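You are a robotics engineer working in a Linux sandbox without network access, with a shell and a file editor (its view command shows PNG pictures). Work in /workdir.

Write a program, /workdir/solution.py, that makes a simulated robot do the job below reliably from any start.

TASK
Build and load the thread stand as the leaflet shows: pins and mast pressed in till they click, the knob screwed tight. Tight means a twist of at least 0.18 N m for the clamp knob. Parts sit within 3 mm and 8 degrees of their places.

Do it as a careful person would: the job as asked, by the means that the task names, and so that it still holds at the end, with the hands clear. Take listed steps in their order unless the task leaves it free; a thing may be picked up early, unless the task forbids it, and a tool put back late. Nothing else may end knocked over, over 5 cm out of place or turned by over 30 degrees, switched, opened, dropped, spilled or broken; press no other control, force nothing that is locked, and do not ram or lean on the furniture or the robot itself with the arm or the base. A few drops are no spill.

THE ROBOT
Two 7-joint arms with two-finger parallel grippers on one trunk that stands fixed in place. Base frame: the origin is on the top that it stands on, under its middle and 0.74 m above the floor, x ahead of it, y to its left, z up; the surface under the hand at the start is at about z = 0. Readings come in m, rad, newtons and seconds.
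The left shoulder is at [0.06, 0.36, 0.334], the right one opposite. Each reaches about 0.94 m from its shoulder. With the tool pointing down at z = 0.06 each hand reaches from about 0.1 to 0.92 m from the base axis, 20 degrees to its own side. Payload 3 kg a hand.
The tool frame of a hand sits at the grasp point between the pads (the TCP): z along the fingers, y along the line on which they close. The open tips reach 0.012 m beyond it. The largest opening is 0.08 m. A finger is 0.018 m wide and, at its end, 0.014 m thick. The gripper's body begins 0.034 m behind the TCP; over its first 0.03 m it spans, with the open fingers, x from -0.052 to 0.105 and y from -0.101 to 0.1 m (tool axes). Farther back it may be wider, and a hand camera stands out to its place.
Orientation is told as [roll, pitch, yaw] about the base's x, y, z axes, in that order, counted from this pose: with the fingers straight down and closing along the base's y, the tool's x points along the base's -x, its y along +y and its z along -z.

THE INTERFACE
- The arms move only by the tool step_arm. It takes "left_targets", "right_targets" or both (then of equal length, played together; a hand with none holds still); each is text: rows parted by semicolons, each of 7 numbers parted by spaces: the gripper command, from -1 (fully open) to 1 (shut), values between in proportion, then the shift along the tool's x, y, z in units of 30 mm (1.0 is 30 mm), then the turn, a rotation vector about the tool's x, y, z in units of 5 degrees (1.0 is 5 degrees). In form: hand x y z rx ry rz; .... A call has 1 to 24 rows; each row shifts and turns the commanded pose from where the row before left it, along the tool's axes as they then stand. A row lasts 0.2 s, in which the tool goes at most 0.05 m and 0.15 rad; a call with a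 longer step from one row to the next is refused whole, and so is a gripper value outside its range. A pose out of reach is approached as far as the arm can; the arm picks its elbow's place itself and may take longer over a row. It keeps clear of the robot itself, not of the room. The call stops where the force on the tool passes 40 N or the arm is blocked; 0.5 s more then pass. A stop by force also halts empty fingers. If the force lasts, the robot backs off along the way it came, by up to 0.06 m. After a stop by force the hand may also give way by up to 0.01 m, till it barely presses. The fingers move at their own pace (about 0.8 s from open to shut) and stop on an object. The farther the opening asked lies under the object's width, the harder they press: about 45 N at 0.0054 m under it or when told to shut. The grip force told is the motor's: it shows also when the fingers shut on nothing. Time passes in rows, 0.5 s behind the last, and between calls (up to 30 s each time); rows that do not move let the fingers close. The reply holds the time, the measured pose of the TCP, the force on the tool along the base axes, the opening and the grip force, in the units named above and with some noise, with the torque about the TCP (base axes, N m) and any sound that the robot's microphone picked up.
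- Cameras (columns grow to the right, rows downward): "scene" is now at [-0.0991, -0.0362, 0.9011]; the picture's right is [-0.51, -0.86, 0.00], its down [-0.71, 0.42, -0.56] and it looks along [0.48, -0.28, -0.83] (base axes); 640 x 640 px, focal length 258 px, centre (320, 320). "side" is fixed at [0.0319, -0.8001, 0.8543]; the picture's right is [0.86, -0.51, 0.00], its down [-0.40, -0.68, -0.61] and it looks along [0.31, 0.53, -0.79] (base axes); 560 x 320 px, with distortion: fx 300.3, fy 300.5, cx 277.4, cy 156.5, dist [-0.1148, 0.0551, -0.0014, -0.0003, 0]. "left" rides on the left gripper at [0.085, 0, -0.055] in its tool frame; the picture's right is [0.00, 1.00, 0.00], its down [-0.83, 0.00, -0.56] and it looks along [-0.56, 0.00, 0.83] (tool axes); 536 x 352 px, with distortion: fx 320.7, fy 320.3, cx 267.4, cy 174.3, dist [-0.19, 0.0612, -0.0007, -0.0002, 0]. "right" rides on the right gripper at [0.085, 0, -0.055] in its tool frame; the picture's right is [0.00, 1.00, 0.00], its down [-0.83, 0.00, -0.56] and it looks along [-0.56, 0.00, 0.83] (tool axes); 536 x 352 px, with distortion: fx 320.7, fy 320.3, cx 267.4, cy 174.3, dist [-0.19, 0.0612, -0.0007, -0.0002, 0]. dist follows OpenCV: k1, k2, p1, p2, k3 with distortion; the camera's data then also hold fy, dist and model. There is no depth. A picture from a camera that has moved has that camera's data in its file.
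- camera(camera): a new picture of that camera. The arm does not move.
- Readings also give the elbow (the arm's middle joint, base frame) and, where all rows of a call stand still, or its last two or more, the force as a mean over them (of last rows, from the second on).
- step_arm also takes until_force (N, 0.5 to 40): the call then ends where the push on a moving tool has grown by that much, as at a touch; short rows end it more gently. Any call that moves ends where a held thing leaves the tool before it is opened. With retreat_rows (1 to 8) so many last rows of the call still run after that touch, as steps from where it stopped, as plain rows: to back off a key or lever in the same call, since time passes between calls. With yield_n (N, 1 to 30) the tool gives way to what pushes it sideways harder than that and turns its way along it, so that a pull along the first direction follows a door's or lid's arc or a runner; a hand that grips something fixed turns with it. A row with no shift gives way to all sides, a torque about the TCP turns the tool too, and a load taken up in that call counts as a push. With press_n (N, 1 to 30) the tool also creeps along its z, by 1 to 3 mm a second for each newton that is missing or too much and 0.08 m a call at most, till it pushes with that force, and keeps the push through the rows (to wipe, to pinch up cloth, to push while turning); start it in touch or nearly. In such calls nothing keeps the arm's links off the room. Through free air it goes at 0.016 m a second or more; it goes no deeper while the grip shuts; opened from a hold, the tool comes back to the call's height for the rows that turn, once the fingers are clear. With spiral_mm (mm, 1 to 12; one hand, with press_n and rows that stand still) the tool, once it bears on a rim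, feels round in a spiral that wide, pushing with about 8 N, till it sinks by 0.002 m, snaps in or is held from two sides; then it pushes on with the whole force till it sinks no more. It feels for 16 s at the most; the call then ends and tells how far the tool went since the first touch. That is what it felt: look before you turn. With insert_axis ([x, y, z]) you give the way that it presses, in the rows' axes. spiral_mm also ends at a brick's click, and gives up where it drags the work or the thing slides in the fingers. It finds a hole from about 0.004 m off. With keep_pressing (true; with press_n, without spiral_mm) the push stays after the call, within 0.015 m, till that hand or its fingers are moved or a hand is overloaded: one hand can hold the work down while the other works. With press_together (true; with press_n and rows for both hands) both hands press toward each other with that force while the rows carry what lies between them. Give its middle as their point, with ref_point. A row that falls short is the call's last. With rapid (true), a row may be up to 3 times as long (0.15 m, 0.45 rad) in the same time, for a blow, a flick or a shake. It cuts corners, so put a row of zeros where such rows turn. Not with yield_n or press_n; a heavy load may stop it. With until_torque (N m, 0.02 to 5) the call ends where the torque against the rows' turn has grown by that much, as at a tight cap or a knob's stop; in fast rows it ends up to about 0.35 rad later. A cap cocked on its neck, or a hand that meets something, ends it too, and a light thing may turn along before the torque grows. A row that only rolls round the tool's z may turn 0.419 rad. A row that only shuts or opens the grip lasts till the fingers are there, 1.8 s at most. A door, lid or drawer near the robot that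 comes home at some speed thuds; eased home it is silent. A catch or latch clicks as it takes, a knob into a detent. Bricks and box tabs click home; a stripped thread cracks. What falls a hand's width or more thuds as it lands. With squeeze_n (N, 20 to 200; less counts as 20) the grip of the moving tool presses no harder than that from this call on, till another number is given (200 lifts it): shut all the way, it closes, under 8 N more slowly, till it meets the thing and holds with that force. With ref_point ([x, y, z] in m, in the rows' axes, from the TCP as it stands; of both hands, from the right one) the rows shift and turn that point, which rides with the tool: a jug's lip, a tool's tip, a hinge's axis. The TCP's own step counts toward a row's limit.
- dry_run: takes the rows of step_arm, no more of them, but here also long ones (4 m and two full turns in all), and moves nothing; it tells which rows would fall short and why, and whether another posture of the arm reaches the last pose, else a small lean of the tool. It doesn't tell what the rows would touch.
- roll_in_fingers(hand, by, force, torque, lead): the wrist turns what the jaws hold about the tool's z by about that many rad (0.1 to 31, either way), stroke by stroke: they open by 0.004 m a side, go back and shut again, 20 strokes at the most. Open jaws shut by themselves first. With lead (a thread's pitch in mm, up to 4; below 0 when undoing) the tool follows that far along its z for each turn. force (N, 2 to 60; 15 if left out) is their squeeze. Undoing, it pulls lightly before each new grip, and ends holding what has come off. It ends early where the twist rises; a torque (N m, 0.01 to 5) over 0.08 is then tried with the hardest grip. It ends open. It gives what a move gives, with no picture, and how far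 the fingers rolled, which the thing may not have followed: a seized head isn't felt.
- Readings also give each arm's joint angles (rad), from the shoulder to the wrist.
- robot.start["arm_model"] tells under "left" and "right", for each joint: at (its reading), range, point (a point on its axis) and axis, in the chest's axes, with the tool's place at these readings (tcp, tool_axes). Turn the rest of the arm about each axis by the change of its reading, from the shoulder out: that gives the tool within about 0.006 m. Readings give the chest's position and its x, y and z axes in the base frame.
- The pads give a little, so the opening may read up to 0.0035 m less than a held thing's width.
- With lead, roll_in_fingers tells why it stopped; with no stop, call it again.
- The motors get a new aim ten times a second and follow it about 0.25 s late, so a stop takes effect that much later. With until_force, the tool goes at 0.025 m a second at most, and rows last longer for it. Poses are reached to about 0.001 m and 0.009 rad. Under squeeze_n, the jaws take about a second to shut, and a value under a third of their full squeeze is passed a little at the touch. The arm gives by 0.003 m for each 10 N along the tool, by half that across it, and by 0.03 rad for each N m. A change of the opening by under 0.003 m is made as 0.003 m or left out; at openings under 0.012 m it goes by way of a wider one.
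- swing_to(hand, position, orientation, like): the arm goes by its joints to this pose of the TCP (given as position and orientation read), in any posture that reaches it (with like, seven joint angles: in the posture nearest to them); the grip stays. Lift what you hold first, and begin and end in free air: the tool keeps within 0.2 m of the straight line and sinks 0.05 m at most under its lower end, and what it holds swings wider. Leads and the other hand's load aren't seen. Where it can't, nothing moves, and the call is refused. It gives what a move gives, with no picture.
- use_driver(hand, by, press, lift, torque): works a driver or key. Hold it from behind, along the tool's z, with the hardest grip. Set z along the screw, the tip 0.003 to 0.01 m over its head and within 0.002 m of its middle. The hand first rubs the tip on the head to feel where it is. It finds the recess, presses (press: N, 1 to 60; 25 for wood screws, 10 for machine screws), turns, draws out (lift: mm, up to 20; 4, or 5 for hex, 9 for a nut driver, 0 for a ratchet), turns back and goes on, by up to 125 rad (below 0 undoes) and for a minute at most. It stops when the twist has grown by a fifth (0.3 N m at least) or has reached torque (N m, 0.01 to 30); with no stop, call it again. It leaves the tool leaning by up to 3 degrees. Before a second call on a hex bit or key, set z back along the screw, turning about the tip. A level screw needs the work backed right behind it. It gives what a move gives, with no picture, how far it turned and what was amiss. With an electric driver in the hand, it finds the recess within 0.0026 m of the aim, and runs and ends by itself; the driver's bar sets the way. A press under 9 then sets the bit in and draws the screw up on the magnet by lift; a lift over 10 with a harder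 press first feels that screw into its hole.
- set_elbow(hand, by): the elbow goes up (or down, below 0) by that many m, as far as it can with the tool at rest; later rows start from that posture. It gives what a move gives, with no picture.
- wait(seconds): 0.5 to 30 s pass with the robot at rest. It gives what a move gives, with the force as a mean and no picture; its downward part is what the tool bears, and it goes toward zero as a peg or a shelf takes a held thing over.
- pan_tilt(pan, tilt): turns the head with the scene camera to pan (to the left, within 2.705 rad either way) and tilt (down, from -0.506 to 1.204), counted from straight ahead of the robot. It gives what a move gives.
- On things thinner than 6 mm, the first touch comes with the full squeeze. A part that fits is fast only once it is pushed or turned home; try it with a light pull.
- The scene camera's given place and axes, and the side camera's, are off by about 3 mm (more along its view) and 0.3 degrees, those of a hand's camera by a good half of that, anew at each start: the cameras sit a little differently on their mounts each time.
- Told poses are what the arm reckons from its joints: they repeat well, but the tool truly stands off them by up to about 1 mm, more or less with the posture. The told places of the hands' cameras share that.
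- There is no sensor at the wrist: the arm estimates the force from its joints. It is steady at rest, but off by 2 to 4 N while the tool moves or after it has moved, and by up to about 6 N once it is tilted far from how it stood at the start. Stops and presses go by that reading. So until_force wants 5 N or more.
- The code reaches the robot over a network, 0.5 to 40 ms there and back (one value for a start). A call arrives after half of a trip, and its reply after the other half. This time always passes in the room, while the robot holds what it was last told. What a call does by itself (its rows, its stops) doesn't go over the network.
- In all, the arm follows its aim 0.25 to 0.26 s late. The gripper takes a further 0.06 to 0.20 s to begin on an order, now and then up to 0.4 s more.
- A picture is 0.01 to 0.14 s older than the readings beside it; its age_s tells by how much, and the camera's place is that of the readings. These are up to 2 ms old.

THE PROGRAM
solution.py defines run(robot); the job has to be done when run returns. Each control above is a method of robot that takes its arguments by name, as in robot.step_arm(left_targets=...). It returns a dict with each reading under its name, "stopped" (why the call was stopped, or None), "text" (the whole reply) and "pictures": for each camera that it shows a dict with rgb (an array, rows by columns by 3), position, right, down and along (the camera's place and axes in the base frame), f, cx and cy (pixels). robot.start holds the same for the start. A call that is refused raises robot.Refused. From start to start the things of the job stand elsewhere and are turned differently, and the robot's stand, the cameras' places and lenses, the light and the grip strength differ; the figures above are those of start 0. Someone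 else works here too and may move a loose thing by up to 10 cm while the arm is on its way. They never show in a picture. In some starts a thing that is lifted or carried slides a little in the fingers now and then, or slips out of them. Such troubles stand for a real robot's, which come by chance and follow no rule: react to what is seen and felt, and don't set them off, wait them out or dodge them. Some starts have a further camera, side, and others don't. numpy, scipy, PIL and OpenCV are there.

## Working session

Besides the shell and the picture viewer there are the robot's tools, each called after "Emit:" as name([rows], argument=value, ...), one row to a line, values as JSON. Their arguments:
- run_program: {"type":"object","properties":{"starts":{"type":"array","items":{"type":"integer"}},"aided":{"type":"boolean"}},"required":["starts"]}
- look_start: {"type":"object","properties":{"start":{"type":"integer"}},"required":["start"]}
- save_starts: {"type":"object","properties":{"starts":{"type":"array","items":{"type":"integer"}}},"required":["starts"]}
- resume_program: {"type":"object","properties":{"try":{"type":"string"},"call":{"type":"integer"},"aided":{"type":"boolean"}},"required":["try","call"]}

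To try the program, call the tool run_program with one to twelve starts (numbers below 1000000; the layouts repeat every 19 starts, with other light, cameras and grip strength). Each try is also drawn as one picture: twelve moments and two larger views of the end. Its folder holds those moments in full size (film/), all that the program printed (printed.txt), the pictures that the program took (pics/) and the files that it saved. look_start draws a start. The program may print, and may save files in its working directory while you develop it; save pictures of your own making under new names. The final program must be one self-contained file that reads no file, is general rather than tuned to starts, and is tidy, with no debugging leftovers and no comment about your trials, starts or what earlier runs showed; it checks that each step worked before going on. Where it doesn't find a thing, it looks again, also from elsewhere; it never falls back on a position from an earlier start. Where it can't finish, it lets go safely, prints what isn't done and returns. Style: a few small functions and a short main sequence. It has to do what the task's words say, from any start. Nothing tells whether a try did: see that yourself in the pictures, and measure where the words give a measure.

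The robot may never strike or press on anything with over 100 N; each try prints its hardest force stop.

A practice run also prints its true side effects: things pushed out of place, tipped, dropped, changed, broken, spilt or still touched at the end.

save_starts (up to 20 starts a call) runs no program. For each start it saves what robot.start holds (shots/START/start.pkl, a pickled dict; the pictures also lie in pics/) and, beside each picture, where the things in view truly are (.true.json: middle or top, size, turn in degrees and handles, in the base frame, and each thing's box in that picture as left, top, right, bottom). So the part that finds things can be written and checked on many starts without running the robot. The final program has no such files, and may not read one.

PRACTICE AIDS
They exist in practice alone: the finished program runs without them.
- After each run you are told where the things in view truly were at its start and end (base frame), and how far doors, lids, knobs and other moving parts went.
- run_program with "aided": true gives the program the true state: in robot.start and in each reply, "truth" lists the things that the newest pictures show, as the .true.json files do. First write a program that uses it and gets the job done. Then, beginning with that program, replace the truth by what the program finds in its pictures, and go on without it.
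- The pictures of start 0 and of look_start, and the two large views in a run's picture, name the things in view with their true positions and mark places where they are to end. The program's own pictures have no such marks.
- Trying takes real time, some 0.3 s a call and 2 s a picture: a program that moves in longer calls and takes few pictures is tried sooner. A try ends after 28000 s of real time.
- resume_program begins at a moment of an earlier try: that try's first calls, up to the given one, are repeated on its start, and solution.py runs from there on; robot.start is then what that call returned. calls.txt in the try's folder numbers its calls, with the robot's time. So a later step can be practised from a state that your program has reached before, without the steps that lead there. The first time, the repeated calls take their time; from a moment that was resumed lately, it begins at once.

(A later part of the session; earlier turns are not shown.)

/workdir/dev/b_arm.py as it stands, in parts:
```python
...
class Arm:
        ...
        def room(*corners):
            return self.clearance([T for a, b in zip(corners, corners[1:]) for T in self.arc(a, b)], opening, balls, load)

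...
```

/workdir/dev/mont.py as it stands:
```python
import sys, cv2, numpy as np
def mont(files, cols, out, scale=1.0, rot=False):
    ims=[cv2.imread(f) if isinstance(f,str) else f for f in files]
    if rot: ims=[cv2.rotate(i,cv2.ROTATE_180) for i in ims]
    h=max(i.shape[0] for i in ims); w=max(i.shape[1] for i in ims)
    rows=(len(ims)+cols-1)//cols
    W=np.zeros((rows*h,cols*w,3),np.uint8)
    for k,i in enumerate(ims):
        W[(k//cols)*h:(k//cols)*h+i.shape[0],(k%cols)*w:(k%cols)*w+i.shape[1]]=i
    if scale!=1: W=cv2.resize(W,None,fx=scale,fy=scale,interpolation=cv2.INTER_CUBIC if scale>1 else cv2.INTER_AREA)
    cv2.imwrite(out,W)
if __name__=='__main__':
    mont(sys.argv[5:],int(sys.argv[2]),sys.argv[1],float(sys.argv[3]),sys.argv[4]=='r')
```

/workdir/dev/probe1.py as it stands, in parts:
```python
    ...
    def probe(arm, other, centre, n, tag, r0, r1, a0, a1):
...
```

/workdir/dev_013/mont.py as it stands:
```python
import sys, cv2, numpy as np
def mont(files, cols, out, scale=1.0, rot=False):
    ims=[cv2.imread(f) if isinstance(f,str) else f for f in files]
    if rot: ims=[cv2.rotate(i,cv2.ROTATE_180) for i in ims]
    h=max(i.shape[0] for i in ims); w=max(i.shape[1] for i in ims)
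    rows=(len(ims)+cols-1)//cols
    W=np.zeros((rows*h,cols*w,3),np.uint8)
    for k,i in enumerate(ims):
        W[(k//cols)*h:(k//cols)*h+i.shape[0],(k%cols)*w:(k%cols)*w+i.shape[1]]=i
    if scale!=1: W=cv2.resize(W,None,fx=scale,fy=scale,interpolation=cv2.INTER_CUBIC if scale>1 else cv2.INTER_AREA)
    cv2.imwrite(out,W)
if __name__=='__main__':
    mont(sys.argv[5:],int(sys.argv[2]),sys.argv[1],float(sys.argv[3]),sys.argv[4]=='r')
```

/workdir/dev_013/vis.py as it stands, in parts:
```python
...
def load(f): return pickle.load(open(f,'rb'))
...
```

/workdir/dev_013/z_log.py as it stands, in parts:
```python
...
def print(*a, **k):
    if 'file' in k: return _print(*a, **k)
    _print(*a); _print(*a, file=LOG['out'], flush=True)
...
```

```bash
cd /workdir; cat dev/f_world.py dev/d_plan.py
```

```text
# ---------------------------------------------------------------- keeping track of the things

NAMES = ['base', 'tray', 'tray', 'leaflet', 'rack', 'red cone', 'blue cone', 'cream cone'] + ['holder'] * 3 + \
        ['guide', 'mast', 'knob'] + ['pin'] * 3
Finding = namedtuple('Finding', 'least pitch yaws lift tilt')
FINDING = {  # least share of edges that counts as seen; pitch and yaws of the search; slack in height and in tilt
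    'base': Finding(0.36, 0.006, range(0, 360, 4), 0, 0), 'tray': Finding(0.35, 0.006, range(0, 180, 4), 0, 0),
    'leaflet': Finding(0.40, 0.006, range(-45, 46, 3), 0, 0), 'rack': Finding(0.28, 0, (), 0, 0),
    'cone': Finding(0.28, 0.003, (0,), 0, 0), 'holder': Finding(0.32, 0.003, (0,), 0, 0),
    'guide': Finding(0.42, 0.005, range(0, 360, 4), 0.01, 0.15), 'mast': Finding(0.28, 0.003, (0, 45, 90, 135), 0, 0.015),
    'knob': Finding(0.36, 0.003, (0,), 0, 0), 'pin': Finding(0.26, 0.002, (0,), 0, 0.01)}
MOUNT_SLACK = np.array([0.001, 0.001, 0.002, 0.003, 0.003, 0.003])
LOOKOUTS = [(0.37, 0.33), (0.29, 0.16), (0.39, -0.01), (0.29, -0.15), (0.39, -0.3), (0.33, -0.49)]
AREA = (0.1, 0.7, -0.8, 0.55)


def grid(x0, x1, y0, y1, pitch):
    xy = np.mgrid[x0:x1 + 1e-6:pitch, y0:y1 + 1e-6:pitch].reshape(2, -1).T
    return np.c_[xy, np.zeros(len(xy))]


class Thing:
    def __init__(self, name):
        self.name, self.kind = name, name.split()[-1]
        self.shape = SHAPES[self.kind]
        self.T, self.fitted, self.fast, self.not_at, self.failed = None, False, False, [], []

    @property
    def balls(self):
        return moved(self.T, BALLS[self.kind])


class World:
    def __init__(self, robot):
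        readings = dict(robot.start)
        self.arms = [Arm(robot, readings, side) for side in ('left', 'right')]
        self.things = [Thing(name) for name in NAMES]
        self.base, self.first_views = self.things[0], []

    def known(self, but=None, kind=None):
        return [t for t in self.things if t is not but and t.T is not None and kind in (None, t.kind)]

    def balls(self, arm, but=None):
        """All that the arm has to keep clear of: the things, both arms' columns and the head's pole."""
        robot = [beads([*a.shoulder[:2], 0.05], a.shoulder + 0.03 * UP, 0.075, 0.03) for a in self.arms]
        robot += [beads(a.shoulder, a.shoulder + 0.33 * UP, (0.125, 0.11), 0.05) for a in self.arms if a is not arm]
        return np.vstack([t.balls for t in self.known(but)] + robot + [beads((-0.02, 0, 0), (-0.02, 0, 0.8), 0.05, 0.04)])

    def ground(self, places):
        """The places, each brought to the height of the tray, the base or the table under it."""
        z = np.zeros(len(places))
        for kind, half, top in (('tray', (0.137, 0.092), 0.004), ('base', (0.134, 0.066), 0.012)):
            for thing in self.known(kind=kind):
                z[(np.abs(apply(inv(thing.T), places)[:, :2]) < half).all(1)] = top
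        return np.c_[places[:, :2], z]

    def go(self, arm, T, held=None, load=None):
        for other in self.arms:
            if other is not arm:
                self.park(other)
        self.travel(arm, T, held, load)

    def travel(self, arm, T, held=None, load=None):
        way = arm.route(arm.command, T, self.balls(arm, held), max(arm.opening, arm.width), load)
        if way is None:
            raise Retry('the %s arm finds no free way' % arm.side)
        arm.move(way)

    def park(self, arm):
        rest = arm.from_polar([arm.sign * 1.3, 0.48, 0.36, arm.sign * np.pi / 4, 0, 0])
        if gap(arm.pose, rest)[0] > 0.03:
            self.travel(arm, rest)

    def look(self, arm):
        view = View(arm.call('camera', camera=arm.side)['pictures'][arm.side], arm)
        keep(self, view)  # DEV
        return view

    def look_from(self, stops):
        """Pictures from those of the (arm, pose) pairs that can be reached."""
        views = []
        for arm, T in stops:
            try:
                arm.opening = 0.08
                self.go(arm, T)
                views.append(self.look(arm))
            except Retry as trouble:
                print('One view is left out: %s' % trouble)
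        return views

    def lookout(self, point, height):
        """The arm and pose that bring a camera most easily straight above the point."""
        stops = [(arm, pose(np.r_[point[:2], height] - aim(yaw, 0.6) @ CAMERA_AT, aim(yaw, 0.6)))
                 for arm in self.arms for yaw in (0, -0.8, 0.8)]
        return min(stops, key=lambda s: s[0].strain(s[1]) + gap(s[1], pose(R=aim(0, 0.6)))[1] / 3
                   + 0.5 * (s[0].sign * (point[1] + 0.1) < 0))

    def match(self, thing, views, T, rise=0.0, reach=0.012):
        """The pose at T or within reach of it that fits the views best, and how sure it is. `rise` is slack in height."""
        finding, big = FINDING[thing.kind], thing.shape.radius > 0.08 and thing.kind != 'mast'
        others = [(t.shape, t.T) for t in self.known(thing)]

        def settle(start, shift, reaches):
            tilt = finding.tilt * (not thing.fast)
            slack = [shift, shift, finding.lift + rise, tilt, tilt, 0.1 * (len(finding.yaws) != 1)]
            T, share, _ = fit(thing.shape, views, start, slack, others, reaches)
            return T, share * min(1, 2 * colour_match(thing, views, T[:3, :3], T[None, :3, 3])[0])

        places = T[:3, 3] + grid(-reach, reach, -reach, reach, 0.001)
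        shifted = pose(places[edge_match(thing.shape, views, T[:3, :3], places, big).argmax()], T[:3, :3])
        there = settle(T, 0.001, (4, 3, 2, 1.5, 1, 1))
        near = settle(shifted, 0.003, (5, 4, 3, 3, 2, 2, 1.5, 1, 1) if big else (2, 1.5, 1.5, 1, 1))
        return near if near[1] > 1.1 * there[1] else there

    def accept(self, thing, matches):
        """Takes the surest of the matches as the thing's pose, if it is sure enough."""
        T, sureness = max(matches, key=lambda m: m[1], default=(None, 0))
        report(self, thing, T, sureness, matches)  # DEV
        if sureness < FINDING[thing.kind].least:
            return False
        if thing is self.base:
            for part in self.things:
                part.T = T @ inv(thing.T) @ part.T if part.fitted else part.T
        thing.T = T
        return True

    def refit(self, thing, views, **options):
        return self.accept(thing, [self.match(thing, views, thing.T, **options)])

    def usual_places(self, thing):
        """Where the thing was seen last, and the holders that are made for it."""
        places = [] if thing.T is None else [thing.T]
        if thing.kind == 'rack':
            places = [tray.T @ pose(R=spin(yaw)) for tray in self.known(kind='tray') for yaw in (0, np.pi)]
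        for rack in self.known(kind='rack'):
            places += {'pin': [rack.T @ pose([*at, 0.004]) for at in SLEEVES],
                       'mast': [rack.T @ pose([*SOCKET, 0.004], spin(np.pi / 2))]}.get(thing.kind, [])
        return places

    def search(self, thing, views, area):
        """Matches anywhere in the area; edges that were there at the first look don't count for a lost part."""
        finding, places = FINDING[thing.kind], grid(*area, FINDING[thing.kind].pitch)
        if thing.kind in PARTS:
            places = self.ground(places) + 0.004 * UP * (thing.kind == 'guide')
        found = candidates(thing, views, [spin(np.radians(yaw)) for yaw in finding.yaws], places, 8)
        matches = [self.match(thing, views, T, reach=0.003) for T in found]
        if thing.kind in ('pin', 'mast'):
            matches = [(T, sure - max(0, edge_match(thing.shape, self.first_views, T[:3, :3], T[None, :3, 3], False)[0]))
                       for T, sure in matches]
        return matches

    def locate(self, thing, views, hints=()):
        """Finds the thing at one of its usual or hinted places, else anywhere."""
        def vacant(T):
            spots = [t.T for t in self.known(thing, thing.kind)] + thing.not_at
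            return all(gap(T, spot)[0] > (0.1 if thing.kind == 'tray' else 0.012) for spot in spots)

        def roomy(T):
            loose = [t.balls for t in self.known(thing) if t.kind in PARTS]
            return all(apart(moved(T, BALLS[thing.kind]), balls) > -0.005 for balls in loose)

        matches = [self.match(thing, views, T, reach=0.005) for T in self.usual_places(thing) + list(hints) if vacant(T)]
        if self.accept(thing, matches):
            return True
        matches = self.search(thing, views, AREA) if FINDING[thing.kind].pitch else []
        return self.accept(thing, [m for m in matches if vacant(m[0]) and roomy(m[0])])

    def calibrate(self, views):
        """Learns how each camera sits on its hand by looking at the base from four sides."""
        for arm in self.arms[::-1]:
            bearing, radius, height = arm.polar(pose(self.base.T[:3, 3] + 0.28 * UP, DOWN))[:3]
            own = [view for view in views if view.arm is arm] + self.look_from(
                (arm, arm.from_polar([bearing, np.clip(radius, 0.36, 0.62), height, twist * arm.sign, 0, 0]))
                for twist in (-2.1, -0.7, 0.7, 2.1))
            _, share, mount = fit(self.base.shape, own, self.base.T, [0.01, 0.01, 0, 0, 0, 0.1],
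                                  reaches=(6, 6, 4, 3, 2, 1.5, 1, 1), mount_slack=MOUNT_SLACK)
            note('mount', arm.side, share, mount[:3, 3])  # DEV
            if share < FINDING['base'].least:
                raise Retry('the %s camera could not be calibrated on the base' % arm.side)
            arm.mount = arm.mount @ mount

    def survey(self, shift=0.0, lost=None, near=(), hints=()):
        """Looks over the work area, and closely at the points `near`, and finds all that is not yet on the stand."""
        views = self.look_from([self.lookout(point, 0.36) for point in near]
                               + [self.lookout(np.add(point, shift), 0.43) for point in LOOKOUTS])
        if not self.locate(self.base, views):
            raise Retry('the base is not in sight')
        if not self.first_views:
            self.calibrate(views)
            self.refit(self.base, views)
        for thing in sorted(self.things[1:], key=lambda t: t is lost):
            if not thing.fitted and not self.locate(thing, views, hints if thing is lost else ()) and thing.kind in PARTS:
                thing.T = None
        self.first_views = self.first_views or views


# ---------------------------------------------------------------- choosing grasps

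Part = namedtuple('Part', 'grasp width opening squeeze entry release seat')
PARTS = {  # heights: of the grasp on the part; of its foot where it meets the stand, is let go, and ends
    'pin': Part(0.076, 0.010, 0.032, 200, 0.024, 0.012, 0.012),
    'holder': Part(0.022, 0.029, 0.046, 200, 0.104, 0.056, 0.024),
    'cone': Part(0.074, 0.044, 0.072, 20, 0.104, 0.029, 0.029),
    'mast': Part(0.192, 0.013, 0.040, 200, 0.038, 0.012, 0.012),
    'guide': Part(0.0, 0.022, 0.040, 200, 0.234, 0.212, 0.212),
    'knob': Part(0.016, 0.029, 0.050, 200, 0.234, 0.230, 0.224)}
ROUND = np.arange(24) * np.pi / 12
Grasp = namedtuple('Grasp', 'cost arm thing family pick put')


def grasp_families(kind):
    """(cost, fit for the stand, tool poses in the part's frame); the poses of one family hold the part alike."""
    at = PARTS[kind].grasp * UP
    if kind == 'guide':
        return [(abs(lean - 0.4) + 15 * abs(x - 0.022) + 150 * high, abs(x) < 0.045,
                 [pose([x * np.cos(yaw), 0, high + 0.012 * np.cos(lean) + 0.009 * abs(np.sin(lean))], aim(yaw, lean))])
                for yaw in (0, np.pi) for lean in (-0.4, 0, 0.3, 0.55, 0.8) for x in (-0.06, -0.022, 0.022, 0.04, 0.06)
                for high in (0.0015, 0.005)]
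    if kind == 'mast':
        return [(abs(lean) + side / 3, True, [pose(at, aim(side + yaw, lean)) for yaw in (0, np.pi)])
                for side in (np.pi / 2, 0) for lean in (0, 0.3, -0.3, 0.6)]
    return [(abs(lean) + 0.3 * (lean < 0), kind != 'knob' or lean == 0,
             [pose(at + 0.003 * UP * (kind == 'knob' and lean != 0), aim(yaw, lean)) for yaw in ROUND])
            for lean in (0, 0.2, 0.4, 0.6, 0.75, -0.2, -0.4, -0.6)]


def stance_cost(arm, T, rise, opening, balls):
    """The cost of coming straight down to T from `rise` above; infinite if the arm can't or would touch something."""
    strain = max(arm.strain(T), arm.strain(raised(T, rise)))
    room = arm.clearance([raised(T, z) for z in (0, 0.02, 0.045, rise)], opening, balls) if strain < 1 else 0
    return strain ** 2 + max(0, 0.016 - room) * 120 + 0.03 * abs(arm.polar(T)[3]) if room > 0.001 else np.inf


def stances(world, thing, T, on_stand=False):
    """For each arm and family of grasps, the costs of its poses when the thing is at T."""
    part, costs = PARTS[thing.kind], {}
    rise = 0.07 + on_stand * max(0, part.entry - part.release - 0.03)
    for arm in world.arms:
        balls = world.balls(arm, thing)
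        balls = balls[(np.linalg.norm(balls[:, :2] - T[:2, 3], axis=1) > 0.008) | (balls[:, 2] < 0.02)]
        if on_stand and thing.kind == 'knob':
            balls = balls[np.abs(balls[:, 2] - T[2, 3]) > 0.03]
        for i, (_, fits, family) in enumerate(grasp_families(thing.kind)):
            if fits or not on_stand:
                costs[arm, i] = np.array([stance_cost(arm, T @ G, rise, part.opening, balls) for G in family])
    return costs


def grasps(thing, picks, puts):
    """The grasps that serve at both ends of a move, the easiest first."""
    families, options = grasp_families(thing.kind), []
    for (arm, i), costs in puts.items():
        cost, _, family = families[i]
        cost += sum(0.3 + 0.4 * (failed.family == i) for failed in thing.failed if failed.arm is arm)
        options += [Grasp(cost + picks[arm, i][a] + costs[b], arm, thing, i, family[a], family[b])
                    for a in np.argsort(picks[arm, i])[:3] for b in np.argsort(costs)[:2]]
    return sorted((g for g in options if np.isfinite(g.cost)), key=lambda g: g.cost)


def free_spots(world, thing):
    """A few level places between the trays' outer edges where the thing can be set down, the roomiest first."""
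    ys = [tray.T[1, 3] for tray in world.known(kind='tray')] + [world.base.T[1, 3]]
    balls, spots = world.balls(None, thing), []
    for place in world.ground(grid(0.24, 0.4, min(ys) - 0.06, max(ys) + 0.06, 0.02)):
        for yaw in np.arange(8) * np.pi / 4 if thing.kind in ('guide', 'mast') else (0,):
            T = pose(place, spin(yaw))
            room = apart(moved(T, BALLS[thing.kind]), balls)
            if room > 0.012 and place[2] < 0.01:
                spots.append((min(room, 0.06) - 0.1 * abs(place[1]), T))
    best = []
    for _, T in sorted(spots, key=lambda s: -s[0]):
        if len(best) < 8 and all(gap(T, other)[0] > 0.07 or gap(T, other)[1] > 0.5 for other in best):
            best.append(T)
    return best


def choose(world, things, target):
    """The next move, as (grasp, where to, whether that is the target): directly, or by way of a free spot."""
    puts = stances(world, things[0], target, True)
    picks = [stances(world, thing, thing.T) for thing in things]
    direct = [(g.cost, g, target) for thing, at in zip(things, picks) for g in grasps(thing, at, puts)]
    moves = sorted(direct, key=lambda m: m[0])[:20]
    for detour in (False, True):
        for spot in free_spots(world, things[0]) if detour else ():
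            there = stances(world, things[0], spot)
            onward = min((g.cost for g in grasps(things[0], there, puts)), default=np.inf)
            moves += [(1.5 + g.cost + onward, g, spot) for g in grasps(things[0], picks[0], there)[:4] if np.isfinite(onward)]
        moves.sort(key=lambda m: m[0])
        while moves and (detour or moves[0][0] < 3):
            cost, grasp, where = moves.pop(0)
            if feasible(world, grasp, where, where is target):
                note('==', grasp.thing.name, grasp.arm.side, 'cost', cost, 'direct' if where is target else 'VIA %s' % where[:3, 3], grasp.arm.polar(grasp.thing.T @ grasp.pick).round(2), grasp.arm.polar(where @ grasp.put).round(2))  # DEV
                return grasp, where, where is target
    raise Retry('no way to carry the %s' % things[0].name)


def hover(kind, on_stand):
    """How far above the place of release the part is carried to."""
    return 0.022 + (PARTS[kind].entry - PARTS[kind].release if on_stand else 0.02)


def feasible(world, grasp, where, on_stand):
    """Whether there are free ways to the thing and on with it, and the arm's dry run finds them in reach."""
    arm, thing = grasp.arm, grasp.thing
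    part, pick, put = PARTS[thing.kind], thing.T @ grasp.pick, where @ grasp.put
    there = arm.route(arm.command, raised(pick, 0.06), world.balls(arm), part.opening)
    onward = there and arm.route(raised(pick, 0.04), raised(put, hover(thing.kind, on_stand)),
                                 world.balls(arm, thing), part.width, moved(inv(grasp.pick), BALLS[thing.kind]))
    if not onward:
        return False
    for other in world.arms:
        if other is not arm:
            world.park(other)
    return arm.reaches(there, [pick], onward, [put, raised(put, 0.06)])
```

```bash
cd /workdir; cat dev/g_task.py dev/z_log.py dev/off.py dev/t_sur.py dev/layouts.py dev/probe1.py dev/calls.py dev/kv.py
```

```text
# ---------------------------------------------------------------- the job

STEPS = ([('pin', at) for at in BOSSES] + [('holder', at) for at in BOSSES]
         + list(zip(('red cone', 'cream cone', 'blue cone'), BOSSES))
         + [(name, (0, MAST_Y)) for name in ('mast', 'guide', 'knob')])
CLICKING = ('pin', 'mast')
TIGHT = 0.3


def mate_of(world, kind):
    """The thing whose place tells most exactly where a part of this kind has to go."""
    return world.known(kind={'guide': 'mast', 'knob': 'guide'}.get(kind, 'base'))[0]


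def seat_of(world, kind, at):
    T, mate = world.base.T @ pose([*at, PARTS[kind].seat]), mate_of(world, kind)
    if mate is not world.base:
        T[:2, 3] = mate.T[:2, 3]
    return T


def is_seated(thing, seat):
    offset = thing.T[:3, 3] - seat[:3, 3]
    if thing.kind in CLICKING + ('knob',):
        return thing.fast and np.hypot(*offset[:2]) < 0.006
    turned = thing.kind == 'guide' and gap(thing.T, seat)[1] > 0.12
    return np.hypot(*offset[:2]) < 0.004 and abs(offset[2]) < 0.003 and not turned


def pick_up(world, grasp):
    """Takes a closer look at the thing, grips and lifts it. Returns how it lies in the hand."""
    arm, thing, expected = grasp.arm, grasp.thing, grasp.thing.T
    part = PARTS[thing.kind]
    arm.opening = part.opening
    world.go(arm, raised(thing.T @ grasp.pick, 0.06))
    if not world.refit(thing, [world.look(arm)], reach=0.006) or gap(thing.T, expected)[0] > 0.005:
        raise Retry('it is no longer where it was')
    at = thing.T @ grasp.pick
    arm.settle(raised(at, 0.03))
    arm.follow([at], 0.005, until_force=10)
    if arm.pose[2, 3] > at[2, 3] + 0.003:
        raise Retry('the fingers met something on their way to it')
    arm.grip(0, squeeze_n=part.squeeze)
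    if abs(arm.width - part.width) > 0.005:
        thing.not_at += [thing.T] * (arm.width < 0.002)
        arm.grip(part.opening)
        raise Retry('the fingers missed it')
    held = pose((inv(arm.pose) @ at)[:3, 3] * [1, 0, 1]) @ inv(grasp.pick)
    thing.fast = False
    arm.move([raised(arm.command, 0.04)], 0.012)
    return held


def lower(arm, put, depth):
    """Lowers the held part into an opening that deep, feeling for it if stopped at the rim. Tells whether it went in."""
    def sink():
        arm.follow([raised(arm.command, min(0, put[2, 3] - 0.004 - arm.command[2, 3]))], 0.005, until_force=6)
        note('down', arm.pose[:3, 3] - put[:3, 3])  # DEV
        return arm.pose[2, 3] < put[2, 3] + min(0.6 * depth, 0.015) or 'snap' in arm.heard

    arm.heard = ''
    for spiral in (3, 6):
        arm.settle(raised(put, depth + 0.012))
        if sink():
            return True
        caught = 'sank' in arm.press(8, spiral_mm=spiral)['text']
        if sink() or caught and depth < 0.03:
            return True
        arm.move([raised(arm.command, max(0, put[2, 3] + depth + 0.012 - arm.command[2, 3]))], 0.012)
    return False


def click_in(arm):
    for force in (13, 18, 23, 28, 33):
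        if 'snap' not in arm.heard:
            arm.press(force)
    return 'snap' in arm.heard


def screw_tight(arm):
    start = arm.pose[2, 3]
    for _ in range(7):
        reply = arm.call('roll_in_fingers', hand=arm.side, by=12, lead=1.0, torque=TIGHT)
        arm.command = arm.pose
        note('roll', arm.pose[2, 3] - start, reply['stopped'])  # DEV
        if 'torque asked' in reply['text']:
            return True
    return False


def sight(world, grasp, held):
    """With the part over its place, measures what is to take it. Returns how the part lies in the hand."""
    arm, thing, mate = grasp.arm, grasp.thing, mate_of(world, grasp.thing.kind)
    if thing.kind == 'guide':
        thing.T = arm.pose @ held
        held = inv(arm.pose) @ fit(thing.shape, [world.look(arm)], thing.T, [0.003, 0.0005, 0.003, 0.01, 0.08, 0.01],
                                   reaches=(12, 8, 5, 3, 2, 1.5, 1, 1), about=arm.pose)[0]
        arm.move([pose(arm.command[:3, 3] - 0.03 * thing.T[:3, 1], arm.command[:3, :3])])
    thing.T = arm.pose @ held
    if not world.refit(mate, [world.look(arm)], reach=0.006):
        raise Retry('the %s is no longer where it was' % mate.name)
    return held


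def put_down(world, grasp, held, where, seat=None):
    """Carries the thing to a free spot, or fits it to the stand if `seat` is given, which tells where that is by now."""
    arm, thing = grasp.arm, grasp.thing
    part, turned = PARTS[thing.kind], grasp.put @ inv(grasp.pick)
    world.go(arm, raised(where @ grasp.put, hover(thing.kind, seat is not None)), thing, moved(held, BALLS[thing.kind]))
    if seat is None:
        arm.follow([raised(where @ turned @ inv(held), -0.004)], 0.005, until_force=6)
    else:
        held = sight(world, grasp, held)
        if not lower(arm, raised(seat(), part.release - part.seat) @ turned @ inv(held), part.entry - part.release):
            raise Retry('it does not go in')
        thing.fast = screw_tight(arm) if thing.kind == 'knob' else thing.kind in CLICKING and click_in(arm)
        where = seat()
    thing.T = where @ turned
    arm.grip(part.opening)
    arm.move([raised(arm.pose, 0.06)], 0.02)
    if not world.refit(thing, [world.look(arm)], rise=0 if thing.fast or seat is None else 0.003, reach=0.002):
        raise Retry('it is not where it was put')


def let_go(world, grasp, origin):
    """Puts back what the hand still holds, and lifts the hand clear."""
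    arm, thing = grasp.arm, grasp.thing
    arm.command = arm.pose
    try:
        if arm.opening == 0 and arm.width > 0.004:
            arm.move([raised(arm.command, 0.02)], 0.012)
            world.go(arm, raised(origin @ grasp.pick, 0.04), thing, moved(inv(grasp.pick), BALLS[thing.kind]))
            lower(arm, origin @ grasp.pick, 0.02)
            thing.T = origin
    except Retry as trouble:
        print('It cannot be put back: %s' % trouble)
    if arm.opening == 0 and arm.width > 0.004:
        with suppress(Retry):
            arm.follow([raised(arm.command, -arm.command[2, 3])], 0.005, until_force=6)
    with suppress(Retry):
        arm.grip(PARTS[thing.kind].opening)
    arm.follow([raised(arm.command, np.clip(0.2 - arm.command[2, 3], 0.03, 0.12))], 0.02, until_force=15)


def bring(world, name, seat, moves):
    """Makes one move with a part of that name, noting it in `moves`, unless one sits in its seat: that is returned."""
    spare = [t for t in world.known() if t.name == name and not t.fitted]
    if not spare:
        raise Retry('none is in sight')
    part = PARTS[spare[0].kind]
    spare = [t for t in spare if np.linalg.norm((t.T - seat())[:2, 3]) < 0.03][:1] or spare
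    if is_seated(spare[0], seat()):
        return spare[0]
    grasp, where, direct = choose(world, spare, raised(seat(), part.release - part.seat))
    moves.append((grasp, grasp.thing.T))
    put_down(world, grasp, pick_up(world, grasp), where, seat if direct else None)
    if direct and not is_seated(grasp.thing, seat()):
        raise Retry('it does not sit right')
    return None


def fit_part(world, name, at):
    """One step of the leaflet, tried until the part is seen to sit in its place."""
    seat = partial(seat_of, world, name.split()[-1], at)
    for attempt in range(12):
        moves = []
        try:
            thing = bring(world, name, seat, moves)
            if thing:
                thing.fitted = True
                return True
        except Retry as trouble:
            print('%s: %s' % (name, trouble))
            note('RETRY')  # DEV
            recover(world, moves, seat, attempt)
    return False


def recover(world, moves, seat, attempt):
    """Frees the hand and looks again, most closely where the part was last in the hand."""
    lost = {}
    for grasp, origin in moves:
        near = [grasp.arm.pose[:2, 3] + 0.05 * spin(a + attempt)[:2, 0] for a in (0, 2.1, 4.2)]
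        lost = dict(lost=grasp.thing, near=near, hints=[origin, seat()])
        grasp.thing.failed.append(grasp)
        let_go(world, grasp, origin)
    with suppress(Retry):
        world.survey(0.02 * (-1) ** attempt, **lost)


def look_round(world):
    """Surveys the table, from other points each time, until all things are found."""
    for arm in world.arms:
        arm.follow([raised(arm.command, max(0, 0.36 - arm.command[2, 3]))])
    for shift in (0, 0.03, -0.03):
        with suppress(Retry):
            world.survey(shift)
            if len(world.known()) == len(world.things):
                break
    return bool(world.first_views)


def run(robot):
    world = World(robot)
    start_log(world)  # DEV
    steps = list(STEPS)
    if look_round(world):
        while steps and fit_part(world, *steps[0]):
            steps.pop(0)
    for arm in world.arms:
        with suppress(Retry):
            world.park(arm)
    print('Not done: ' + ', '.join(name for name, _ in steps) if steps else 'The thread stand is built and loaded.')
    end_log(world)  # DEV


import pickle, json, time as _time
LOG = {'n': 0, 'calls': open('calls_full.txt', 'w'), 'out': open('log.txt', 'w'), 't0': _time.time(), 'last': {}, 'truth': {}}
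_print = print
def print(*a, **k):
    if 'file' in k: return _print(*a, **k)
    _print(*a); _print(*a, file=LOG['out'], flush=True)
def note(*a):
    _print('[%4.0f]' % LOG['last'].get('time', 0), *[np.round(x, 4).tolist() if isinstance(x, (np.ndarray, float, tuple)) else x for x in a], file=LOG['out'], flush=True)
def log_call(arm, control, arguments, reply):
    LOG['last'].update(reply)
    s = arm.side
    extra = [l for l in reply['text'].split('\n') if not l.startswith(('left', 'right', 'chest', 'head', 'time', 'taken'))]
    opts = {k: v for k, v in arguments.items() if 'targets' not in k}
    _print(reply.get('time'), control, s, opts, reply.get(s + '_position'), reply.get(s + '_orientation'), reply.get(s + '_force'), reply.get(s + '_gripper_width'), reply.get(s + '_gripper_force'), reply.get(s + '_joint angles'), reply.get(s + '_elbow'), extra, file=LOG['calls'], flush=True)
    if any('heard' in l or 'held' in l or 'blocked' in l for l in extra): note(control, [l[:110] for l in extra])
    for name in {t['name'] for t in reply.get('truth') or []}:
        LOG['truth'][name] = [t for t in reply['truth'] if t['name'] == name] + LOG['truth'].get(name, [])[:3]
def keep(world, view):
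    LOG['n'] += 1
    pic = dict(view.picture); pic['rgb'] = cv2.imencode('.png', pic['rgb'])[1]
    pickle.dump(dict(pic=pic, truth=LOG['last'].get('truth'), time=LOG['last'].get('time'), tool=view.arm.pose, width=view.arm.width, side=view.arm.side, mount=view.arm.mount,
                     things=[(t.name, t.T, t.fitted) for t in world.things]), open('k%03d.pkl' % LOG['n'], 'wb'))
_KEY = {'base': 'base', 'tray': 'tray', 'rack': 'pin tray', 'leaflet': 'leaflet', 'holder': 'holder', 'guide': 'thread guide', 'mast': 'mast', 'knob': 'knob', 'pin': 'spool pin',
        'red cone': 'red', 'blue cone': 'blue', 'cream cone': 'cream'}
_MID = {'base': (0, 0, .019), 'tray': (0, 0, .006), 'rack': (0, 0, .013), 'leaflet': (.0965, 0, .133), 'holder': (0, 0, .015), 'guide': (0, -.03, .006), 'mast': (0, 0, .111), 'knob': (0, 0, .009), 'pin': (0, 0, .046), 'cone': (0, 0, .048)}
def report(world, thing, T, sure, matches):
    if T is None: return note('  see', thing.name, 'nothing') if matches else None
    c = apply(T, _MID[thing.kind]); tr = [np.array(t['centre']) for n, ts in LOG['truth'].items() if _KEY[thing.name] in n for t in ts]
    err = (1e3 * (c - min(tr, key=lambda p: np.linalg.norm(p - c)))).round(1).tolist() if tr else ''
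    rest = sorted((m[1] for m in matches if gap(m[0], T)[0] > 0.01 or gap(m[0], T)[1] > 0.5), reverse=True)[:1]
    note('  see k%03d' % LOG['n'], thing.name, '%.2f' % sure + ('' if sure >= FINDING[thing.kind][0] else ' NO'), ['%.2f' % r for r in rest] or '', T[:3, 3], 'yaw %.1f tilt %.1f' % (np.degrees(heading(T)), np.degrees(np.arccos(min(1, T[2, 2])))), 'err', err)
def start_log(world): LOG['last'].update(world.arms[0].readings)
def end_log(world): print('fitted %d real %.0f pics %d' % (sum(t.fitted for t in world.things), _time.time() - LOG['t0'], LOG['n']))
"""offline harness: loads the dev modules, rebuilds a World from a run's pkl"""
import sys, glob, pickle, time, os
import numpy as np, cv2
sys.path.insert(0,'/workdir/dev')
for m in open('/workdir/dev/build.sh').read().split():
    if m.endswith('.py') and 'z_log' not in m and 'solution' not in m: exec(open('/workdir/dev/'+os.path.basename(m)).read())
from kv import kload
from mont import mont
def note(*a): pass
def log_call(*a): pass
def keep(*a): pass
def report(*a): pass
class FakeRobot:
    class Refused(Exception): pass
    def __init__(s, n=0): s.start = pickle.load(open('/workdir/shots/%d/start.pkl' % n, 'rb'))
def set_pose(arm, T, width=0.08):
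    arm.readings[arm.side+'_position'] = T[:3,3].copy(); arm.readings[arm.side+'_orientation'] = Rotation.from_matrix(T[:3,:3]@DOWN).as_euler('xyz')
    arm.readings[arm.side+'_gripper_width'] = width; arm.command = arm.pose
def world_at(f, n=0):
    w = World(FakeRobot(n)); d = kload(f)
    for t,(name,T,fitted) in zip(w.things, d['things']): t.T, t.fitted = T, fitted
    return w
def getview(f, w):
    d = kload(f); a = w.arms[d['side']=='right']; set_pose(a, d['tool'], d['width'])
    v = View(d['pic'], a); v.d = d; v.f = f
    v.truth = [(KIND[t['name']], tpose(t), t) for t in d['truth'] or [] if t['name'] in KIND]
    return v
KIND = {'thread stand base': 'base', 'cone holder': 'holder', 'thread guide': 'guide', 'spool pin': 'pin', 'guide mast': 'mast', 'clamp knob': 'knob',
         'red thread cone': 'red cone', 'blue thread cone': 'blue cone', 'cream thread cone': 'cream cone', 'pin tray': 'rack', 'cone tray': 'tray', 'thread stand leaflet': 'leaflet'}
def tpose(t):
    k = KIND[t['name']].split()[-1]; c, a = np.array(t['centre']), np.radians(t['yaw'])
    if k == 'guide': return pose(c - 0.006 * UP + spin(a) @ [0, 0.030, 0], spin(a))
    if k in ('tray','rack'): return pose([c[0], c[1], 0], spin(wrap(2*(a + np.pi / 2))/2))
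    if k == 'leaflet': return pose([c[0] - 0.0965, c[1], 0], spin(a + np.pi / 2))
    return pose(c - {'base':.019,'pin':.046,'holder':.015,'cone':.048,'mast':.111,'knob':.009}[k] * UP, spin(a))
def overlay(v, items, z=3, crop=None, gamma=0.6, rot=True):
    im = (255*(v.picture['rgb'][:,:,::-1]/255.)**gamma).astype(np.uint8)
    im = cv2.resize(im, None, fx=z, fy=z, interpolation=cv2.INTER_CUBIC)
    allp=[]
    for shape, T, *c in items:
        p, n, l = v.edges(shape, T)
        if not len(p): continue
        uv = v.project(apply(inv(v.pose) @ T, p)); ok = sample(v.free, uv[None])[0] > .99
        for q in (uv[ok] + .5) * z - .5:
            im[int(round(q[1])), int(round(q[0]))] = c[0] if c else (0,0,255); allp.append(q)
            if z<=2: im[int(round(q[1]))+1, int(round(q[0]))] = c[0] if c else (0,0,255)
    if crop and allp:
        allp=np.array(allp); c=((allp.min(0)+allp.max(0))/2).astype(int); w,h=crop
        x0=int(np.clip(c[0]-w//2,0,im.shape[1]-w)); y0=int(np.clip(c[1]-h//2,0,im.shape[0]-h)); im=im[y0:y0+h,x0:x0+w]
    return cv2.rotate(im, cv2.ROTATE_180) if rot else im
exec(open('/workdir/dev/off.py').read())
_MID = {'base': (0, 0, .019), 'tray': (0, 0, .006), 'rack': (0, 0, .013), 'leaflet': (.0965, 0, .133), 'holder': (0, 0, .015), 'guide': (0, -.03, .006), 'mast': (0, 0, .111), 'knob': (0, 0, .009), 'pin': (0, 0, .046), 'cone': (0, 0, .048)}
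def err(thing, T, truth):
    c = apply(T, _MID[thing.kind]); tr=[np.array(t['centre']) for k,_,t in truth if k==thing.name or k=='rack' and thing.name=='tray']
    return (1e3*(c-min(tr,key=lambda p:np.linalg.norm(p-c)))).round(1).tolist() if tr else None
def survey(run, show=True):
    global report
    w = World(FakeRobot()); fs = sorted(glob.glob(run+'/k*.pkl'))[:14]
    vs = [getview(f,w) for f in fs]; truth=[t for v in vs for t in v.truth]; it=iter(vs); out=[]
    w.look=lambda arm: next(it); w.go=lambda *a: None
    def report(world, thing, T, sure, matches):
        if T is None: return
        rest = sorted((m[1] for m in matches if gap(m[0], T)[0] > 0.01 or gap(m[0], T)[1] > 0.5), reverse=True)[:1]
        e=err(thing,T,truth)
        out.append('%s %.2f%s%s %s'%(thing.name[:6],sure,'' if sure>=FINDING[thing.kind].least else ' NO','/%.2f'%rest[0] if rest else '', e and ','.join('%g'%x for x in e[:2 if thing.kind!='guide' else 3])))
    t=time.time(); w.survey()
    if show: print(run[-8:], '%.0fs'%(time.time()-t), ' | '.join(out), [(a.mount[:3,3]*1e3).round(1).tolist() for a in w.arms])
    return w
if __name__=='__main__':
    for run in sys.argv[1:]: survey(run)
"""true layouts -> dev/layouts.pkl"""
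exec(open('/workdir/dev/off.py').read())
import json
L={}
for n in range(19):
    tr={}
    for f in glob.glob('/workdir/shots/%d/pics/*.true.json'%n):
        for t in json.load(open(f))['things']:
            if t['name'] in KIND: tr[(t['name'],tuple(np.round(t['centre'],2)))]=t
    items=[(KIND[t['name']],tpose(t)) for t in tr.values()]
    have=[k for k,_ in items]
    mast=[T for k,T in items if k=='mast'][0]
    if 'rack' not in have: items.append(('rack',mast@pose(R=spin(np.pi/2))@pose([-SOCKET[0],-SOCKET[1],-0.004])))
    rack=[T for k,T in items if k=='rack'][0]
    if 'tray' not in have: items.append(('tray',pose([.325,round(rack[1,3]+.53,1)+.03 if n!=9 else .03,0])))
    items.append(('tray',rack))
    if n in(10,18): items=[(k,pose([.325,.23,0]) if k=='tray' and T[1,3]>0 else T) for k,T in items]
    if n==14: items=[(k,pose([.325,.13,0]) if k=='tray' and T[1,3]>0 else T) for k,T in items]
    L[n]=items
    g=lambda name:[tuple(T[:2,3].round(2).tolist()) for k,T in items if name in k]
    print(n,sorted(set(NAMES)-set(k for k,_ in items)),len(items),g('tray'),'cones',[(k[0],)+tuple(T[:2,3].round(2).tolist()) for k,T in items if 'cone' in k],'knob',g('knob'))
pickle.dump(L,open('/workdir/dev/layouts.pkl','wb'))
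def run(robot):
    w = World(robot); start_log(w); L, R = w.arms; rng = np.random.default_rng(0); out = []
    for arm in w.arms: arm.follow([raised(arm.command, max(0, 0.36 - arm.command[2, 3]))])
    for arm in w.arms: w.park(arm)
    for pan in (-2.6, -1.7, 1.7, 2.6):
        robot.pan_tilt(pan=pan, tilt=0.45); cv2.imwrite('pan%+.1f.png' % pan, robot.camera(camera='scene')['pictures']['scene']['rgb'][:, :, ::-1])
    def probe(arm, other, centre, n, tag, r0, r1, a0, a1):
        for _ in range(n):
            while True:
                r, a = rng.uniform(r0, r1), rng.uniform(a0, a1)
                T = pose([centre[0] + r * np.cos(a), centre[1] + r * np.sin(a), rng.choice([0.02, 0.09, 0.15, 0.24, 0.3, 0.37])], aim(rng.uniform(-np.pi, np.pi), rng.choice([0, 0, 0.3, -0.3, 0.6, -0.6])))
                if abs(arm.polar(T)[3]) < 2.5 and (arm.strain(T) < 0.9 if tag != 'own' else arm.strain(T) < 2.2) and T[0, 3] > 0.1: break
            way = arm.arc(arm.command, T); way = way[::-(len(way) // 3 + 1)][::-1]
            try: text = robot.dry_run(**{arm.side + '_targets': ';'.join(arm.rows(way, 2.0, 3.2))})['text']
            except robot.Refused as e: text = 'refused'
            out.append(dict(tag=tag, side=arm.side, T=T, text=text, rows=len(way), q=arm.readings[other.side + '_joint angles'], elbow=arm.readings[other.side + '_elbow']))
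    L.move(L.arc(L.command, L.from_polar([-0.8, 0.5, 0.36, 0, 0, 0])))
    probe(L, R, R.shoulder, 450, 'other', 0.15, 0.32, -0.2, 1.5)
    probe(L, R, L.shoulder, 450, 'own', 0.13, 0.36, -1.45, 0.3)
    probe(L, R, (0, 0), 120, 'pole', 0.1, 0.22, -1.0, 1.0)
    R.move(R.arc(R.command, R.from_polar([-1.9, 0.56, 0.4, -np.pi / 4, 0, 0])))
    probe(L, R, R.shoulder, 350, 'other2', 0.15, 0.32, -0.2, 1.5)
    pickle.dump(out, open('probe.pkl', 'wb')); print(len(out))
import sys,re
run,a,b=sys.argv[1],float(sys.argv[2]),float(sys.argv[3])
for l in open(run+'/calls_full.txt'):
    if l.startswith('None') or not a<=float(l.split()[0])<=b: continue
    m=re.match(r"(\S+) (\S+) (\S+) (\{.*?\}) (\[.*?\]) (\[.*?\]) (\[.*?\]) (\S+) (\S+) (\[.*?\]) (\[.*?\]) (.*)",re.sub(r"'insert_axis': \[.*?\],? ?",'',l))
    t,c,s,o,p,r,f,w,g,j,e,x=m.groups()
    print(t,c[:4],s[0],o.replace("'",''),p,r,f,w,g,j if len(sys.argv)>4 else '',x[:130] if x!='[]' else '')
import sys, pickle, cv2, numpy as np, glob
sys.path.insert(0,'/workdir/dev')
from mont import mont
def kload(f):
    d = pickle.load(open(f,'rb')); d['pic']['rgb'] = cv2.imdecode(d['pic']['rgb'], 1); return d
if __name__=='__main__':
    out, cols, scale = sys.argv[1], int(sys.argv[2]), float(sys.argv[3])
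    ims=[]
    for f in sys.argv[4:]:
        im = kload(f)['pic']['rgb'][:,:,::-1].copy()
        im = cv2.rotate(im, cv2.ROTATE_180)
        cv2.putText(im, f.split('/')[-2][-8:]+' '+f.split('/')[-1][:-4], (3,12), 0, 0.4, (0,0,255), 1)
        ims.append(im)
    mont(ims, cols, out, scale)
```

```bash
cd /workdir; ls runs runs/015_start127; ls start0/pics
```

```text
runs:
002_start15
003_start15
004_start3
005_start3
006_start15
007_start15
008_start15
009_start15
010_start15
011_start1
012_start100
012_start101
012_start102
012_start103
012_start104
012_start105
013_start100
013_start105
014_start114
014_start117
014_start121
014_start122
014_start123
014_start127
014_start128
014_start132
015_start127

runs/015_start127:
calls.txt
calls_full.txt
film
film.png
log.txt
pan+1.7.png
pan+2.6.png
pan-1.7.png
pan-2.6.png
pics
printed.txt
probe.pkl
solution.py
000_left.json
000_left.png
000_right.json
000_right.png
000_scene.json
000_scene.png
000_side.json
000_side.png
```

```bash
cd /workdir; python3 -c "
import sys; sys.path.insert(0,'dev')
from mont import mont; import cv2
mont([cv2.imread('runs/015_start127/pan%s.png'%p) for p in ('+2.6','+1.7','-1.7','-2.6')],2,'v/room.png',0.8)"
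python3 - <<'E'
import pickle, collections, re
d=pickle.load(open('/workdir/runs/015_start127/probe.pkl','rb'))
c=collections.Counter()
ex={}
for r in d:
    k=(r['tag'],re.sub(r'[-\d.]+','#',r['text'])[:200]); c[k]+=1; ex[k]=r['text']
for k,v in sorted(c.items(), key=lambda x:(x[0][0],-x[1]))[:60]: print(v,k[0],ex[k][:330].replace('\n',' / '))
E
```

```text
316 other every row is in reach
66 other left hand would fall short: row 3 (row 3: the arm would meet the other arm; short by 0.014 m and 0.07 rad; no clear posture reaches the last pose from here; it does with the tool turned by [-0.262, -0.052, 0.0] rad about the base axes)
38 other left hand would fall short: row 3 (row 3: the arm would meet the other arm; short by 0.074 m and 0.07 rad; no clear posture reaches the last pose from here)
20 other left hand would fall short: row 3 (row 3: the arm would meet the robot's body; short by 0.003 m and 0.017 rad; no clear posture reaches the last pose from here; it does with the tool turned by [-0.262, -0.017, 0.0] rad about the base axes)
8 other left hand would fall short: row 3 (row 3: the arm would meet the robot's body; short by 0.068 m and 0.052 rad; no clear posture reaches the last pose from here)
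1 other left hand would fall short: row 3 (row 3: the arm would meet the robot's body; short by 0.023 m and 0.087 rad; another posture of the arm reaches the last pose)
1 other left hand would fall short: row 3 (row 3: the arm would meet the other arm; short by 0.019 m and 0.052 rad; another posture of the arm reaches the last pose)
256 other2 every row is in reach
50 other2 left hand would fall short: row 3 (row 3: the arm would meet the other arm; short by 0.013 m and 0.105 rad; no clear posture reaches the last pose from here; it does with the tool turned by [-0.14, -0.227, 0.0] rad about the base axes)
31 other2 left hand would fall short: row 3 (row 3: the arm would meet the other arm; short by 0.101 m and 1.204 rad; no clear posture reaches the last pose from here)
10 other2 left hand would fall short: row 3 (row 3: the arm would meet the robot's body; short by 0.039 m and 0.0 rad; no clear posture reaches the last pose from here; it does with the tool turned by [0.017, 0.524, 0.0] rad about the base axes)
2 other2 left hand would fall short: row 3 (row 3: the arm would meet the other arm; short by 0.021 m and 0.087 rad; another posture of the arm reaches the last pose)
1 other2 left hand would fall short: row 3 (row 3: the arm would meet the robot's body; short by 0.038 m and 0.07 rad; another posture of the arm reaches the last pose)
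402 own every row is in reach
15 own left hand would fall short: row 3 (row 3: joint 2, 4 at its end (1 is at the shoulder); short by 0.011 m and 0.035 rad; no clear posture reaches the last pose from here; it does with the tool turned by [0.262, 0.035, 0.0] rad about the base axes)
12 own left hand would fall short: row 3 (row 3: the arm would meet the robot's body; short by 0.041 m and 0.052 rad; no clear posture reaches the last pose from here; it does with the tool turned by [-0.052, 0.209, 0.14] rad about the base axes)
8 own left hand would fall short: row 3 (row 3: joint 4 at its end (1 is at the shoulder); short by 0.061 m and 0.175 rad; another posture of the arm reaches the last pose)
7 own left hand would fall short: row 3 (row 3: the arm would meet the robot's body; short by 0.041 m and 0.262 rad; another posture of the arm reaches the last pose)
6 own left hand would fall short: row 3 (row 3: joint 4, 7 at its end (1 is at the shoulder); short by 0.04 m and 0.157 rad; another posture of the arm reaches the last pose)
110 pole every row is in reach
8 pole left hand would fall short: row 2 (row 2: the arm would meet the other arm; short by 0.056 m and 0.105 rad; no clear posture reaches the last pose from here; it does with the tool turned by [-0.244, 0.105, 0.0] rad about the base axes)
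1 pole left hand would fall short: row 3 (row 3: the arm would meet the robot's body; short by 0.037 m and 0.122 rad; another posture of the arm reaches the last pose)
1 pole left hand would fall short: row 3 (row 3: the arm would meet the robot's body; short by 0.021 m and 0.07 rad; no clear posture reaches the last pose from here; it does with the tool turned by [-0.175, 0.122, -0.14] rad about the base axes)
```

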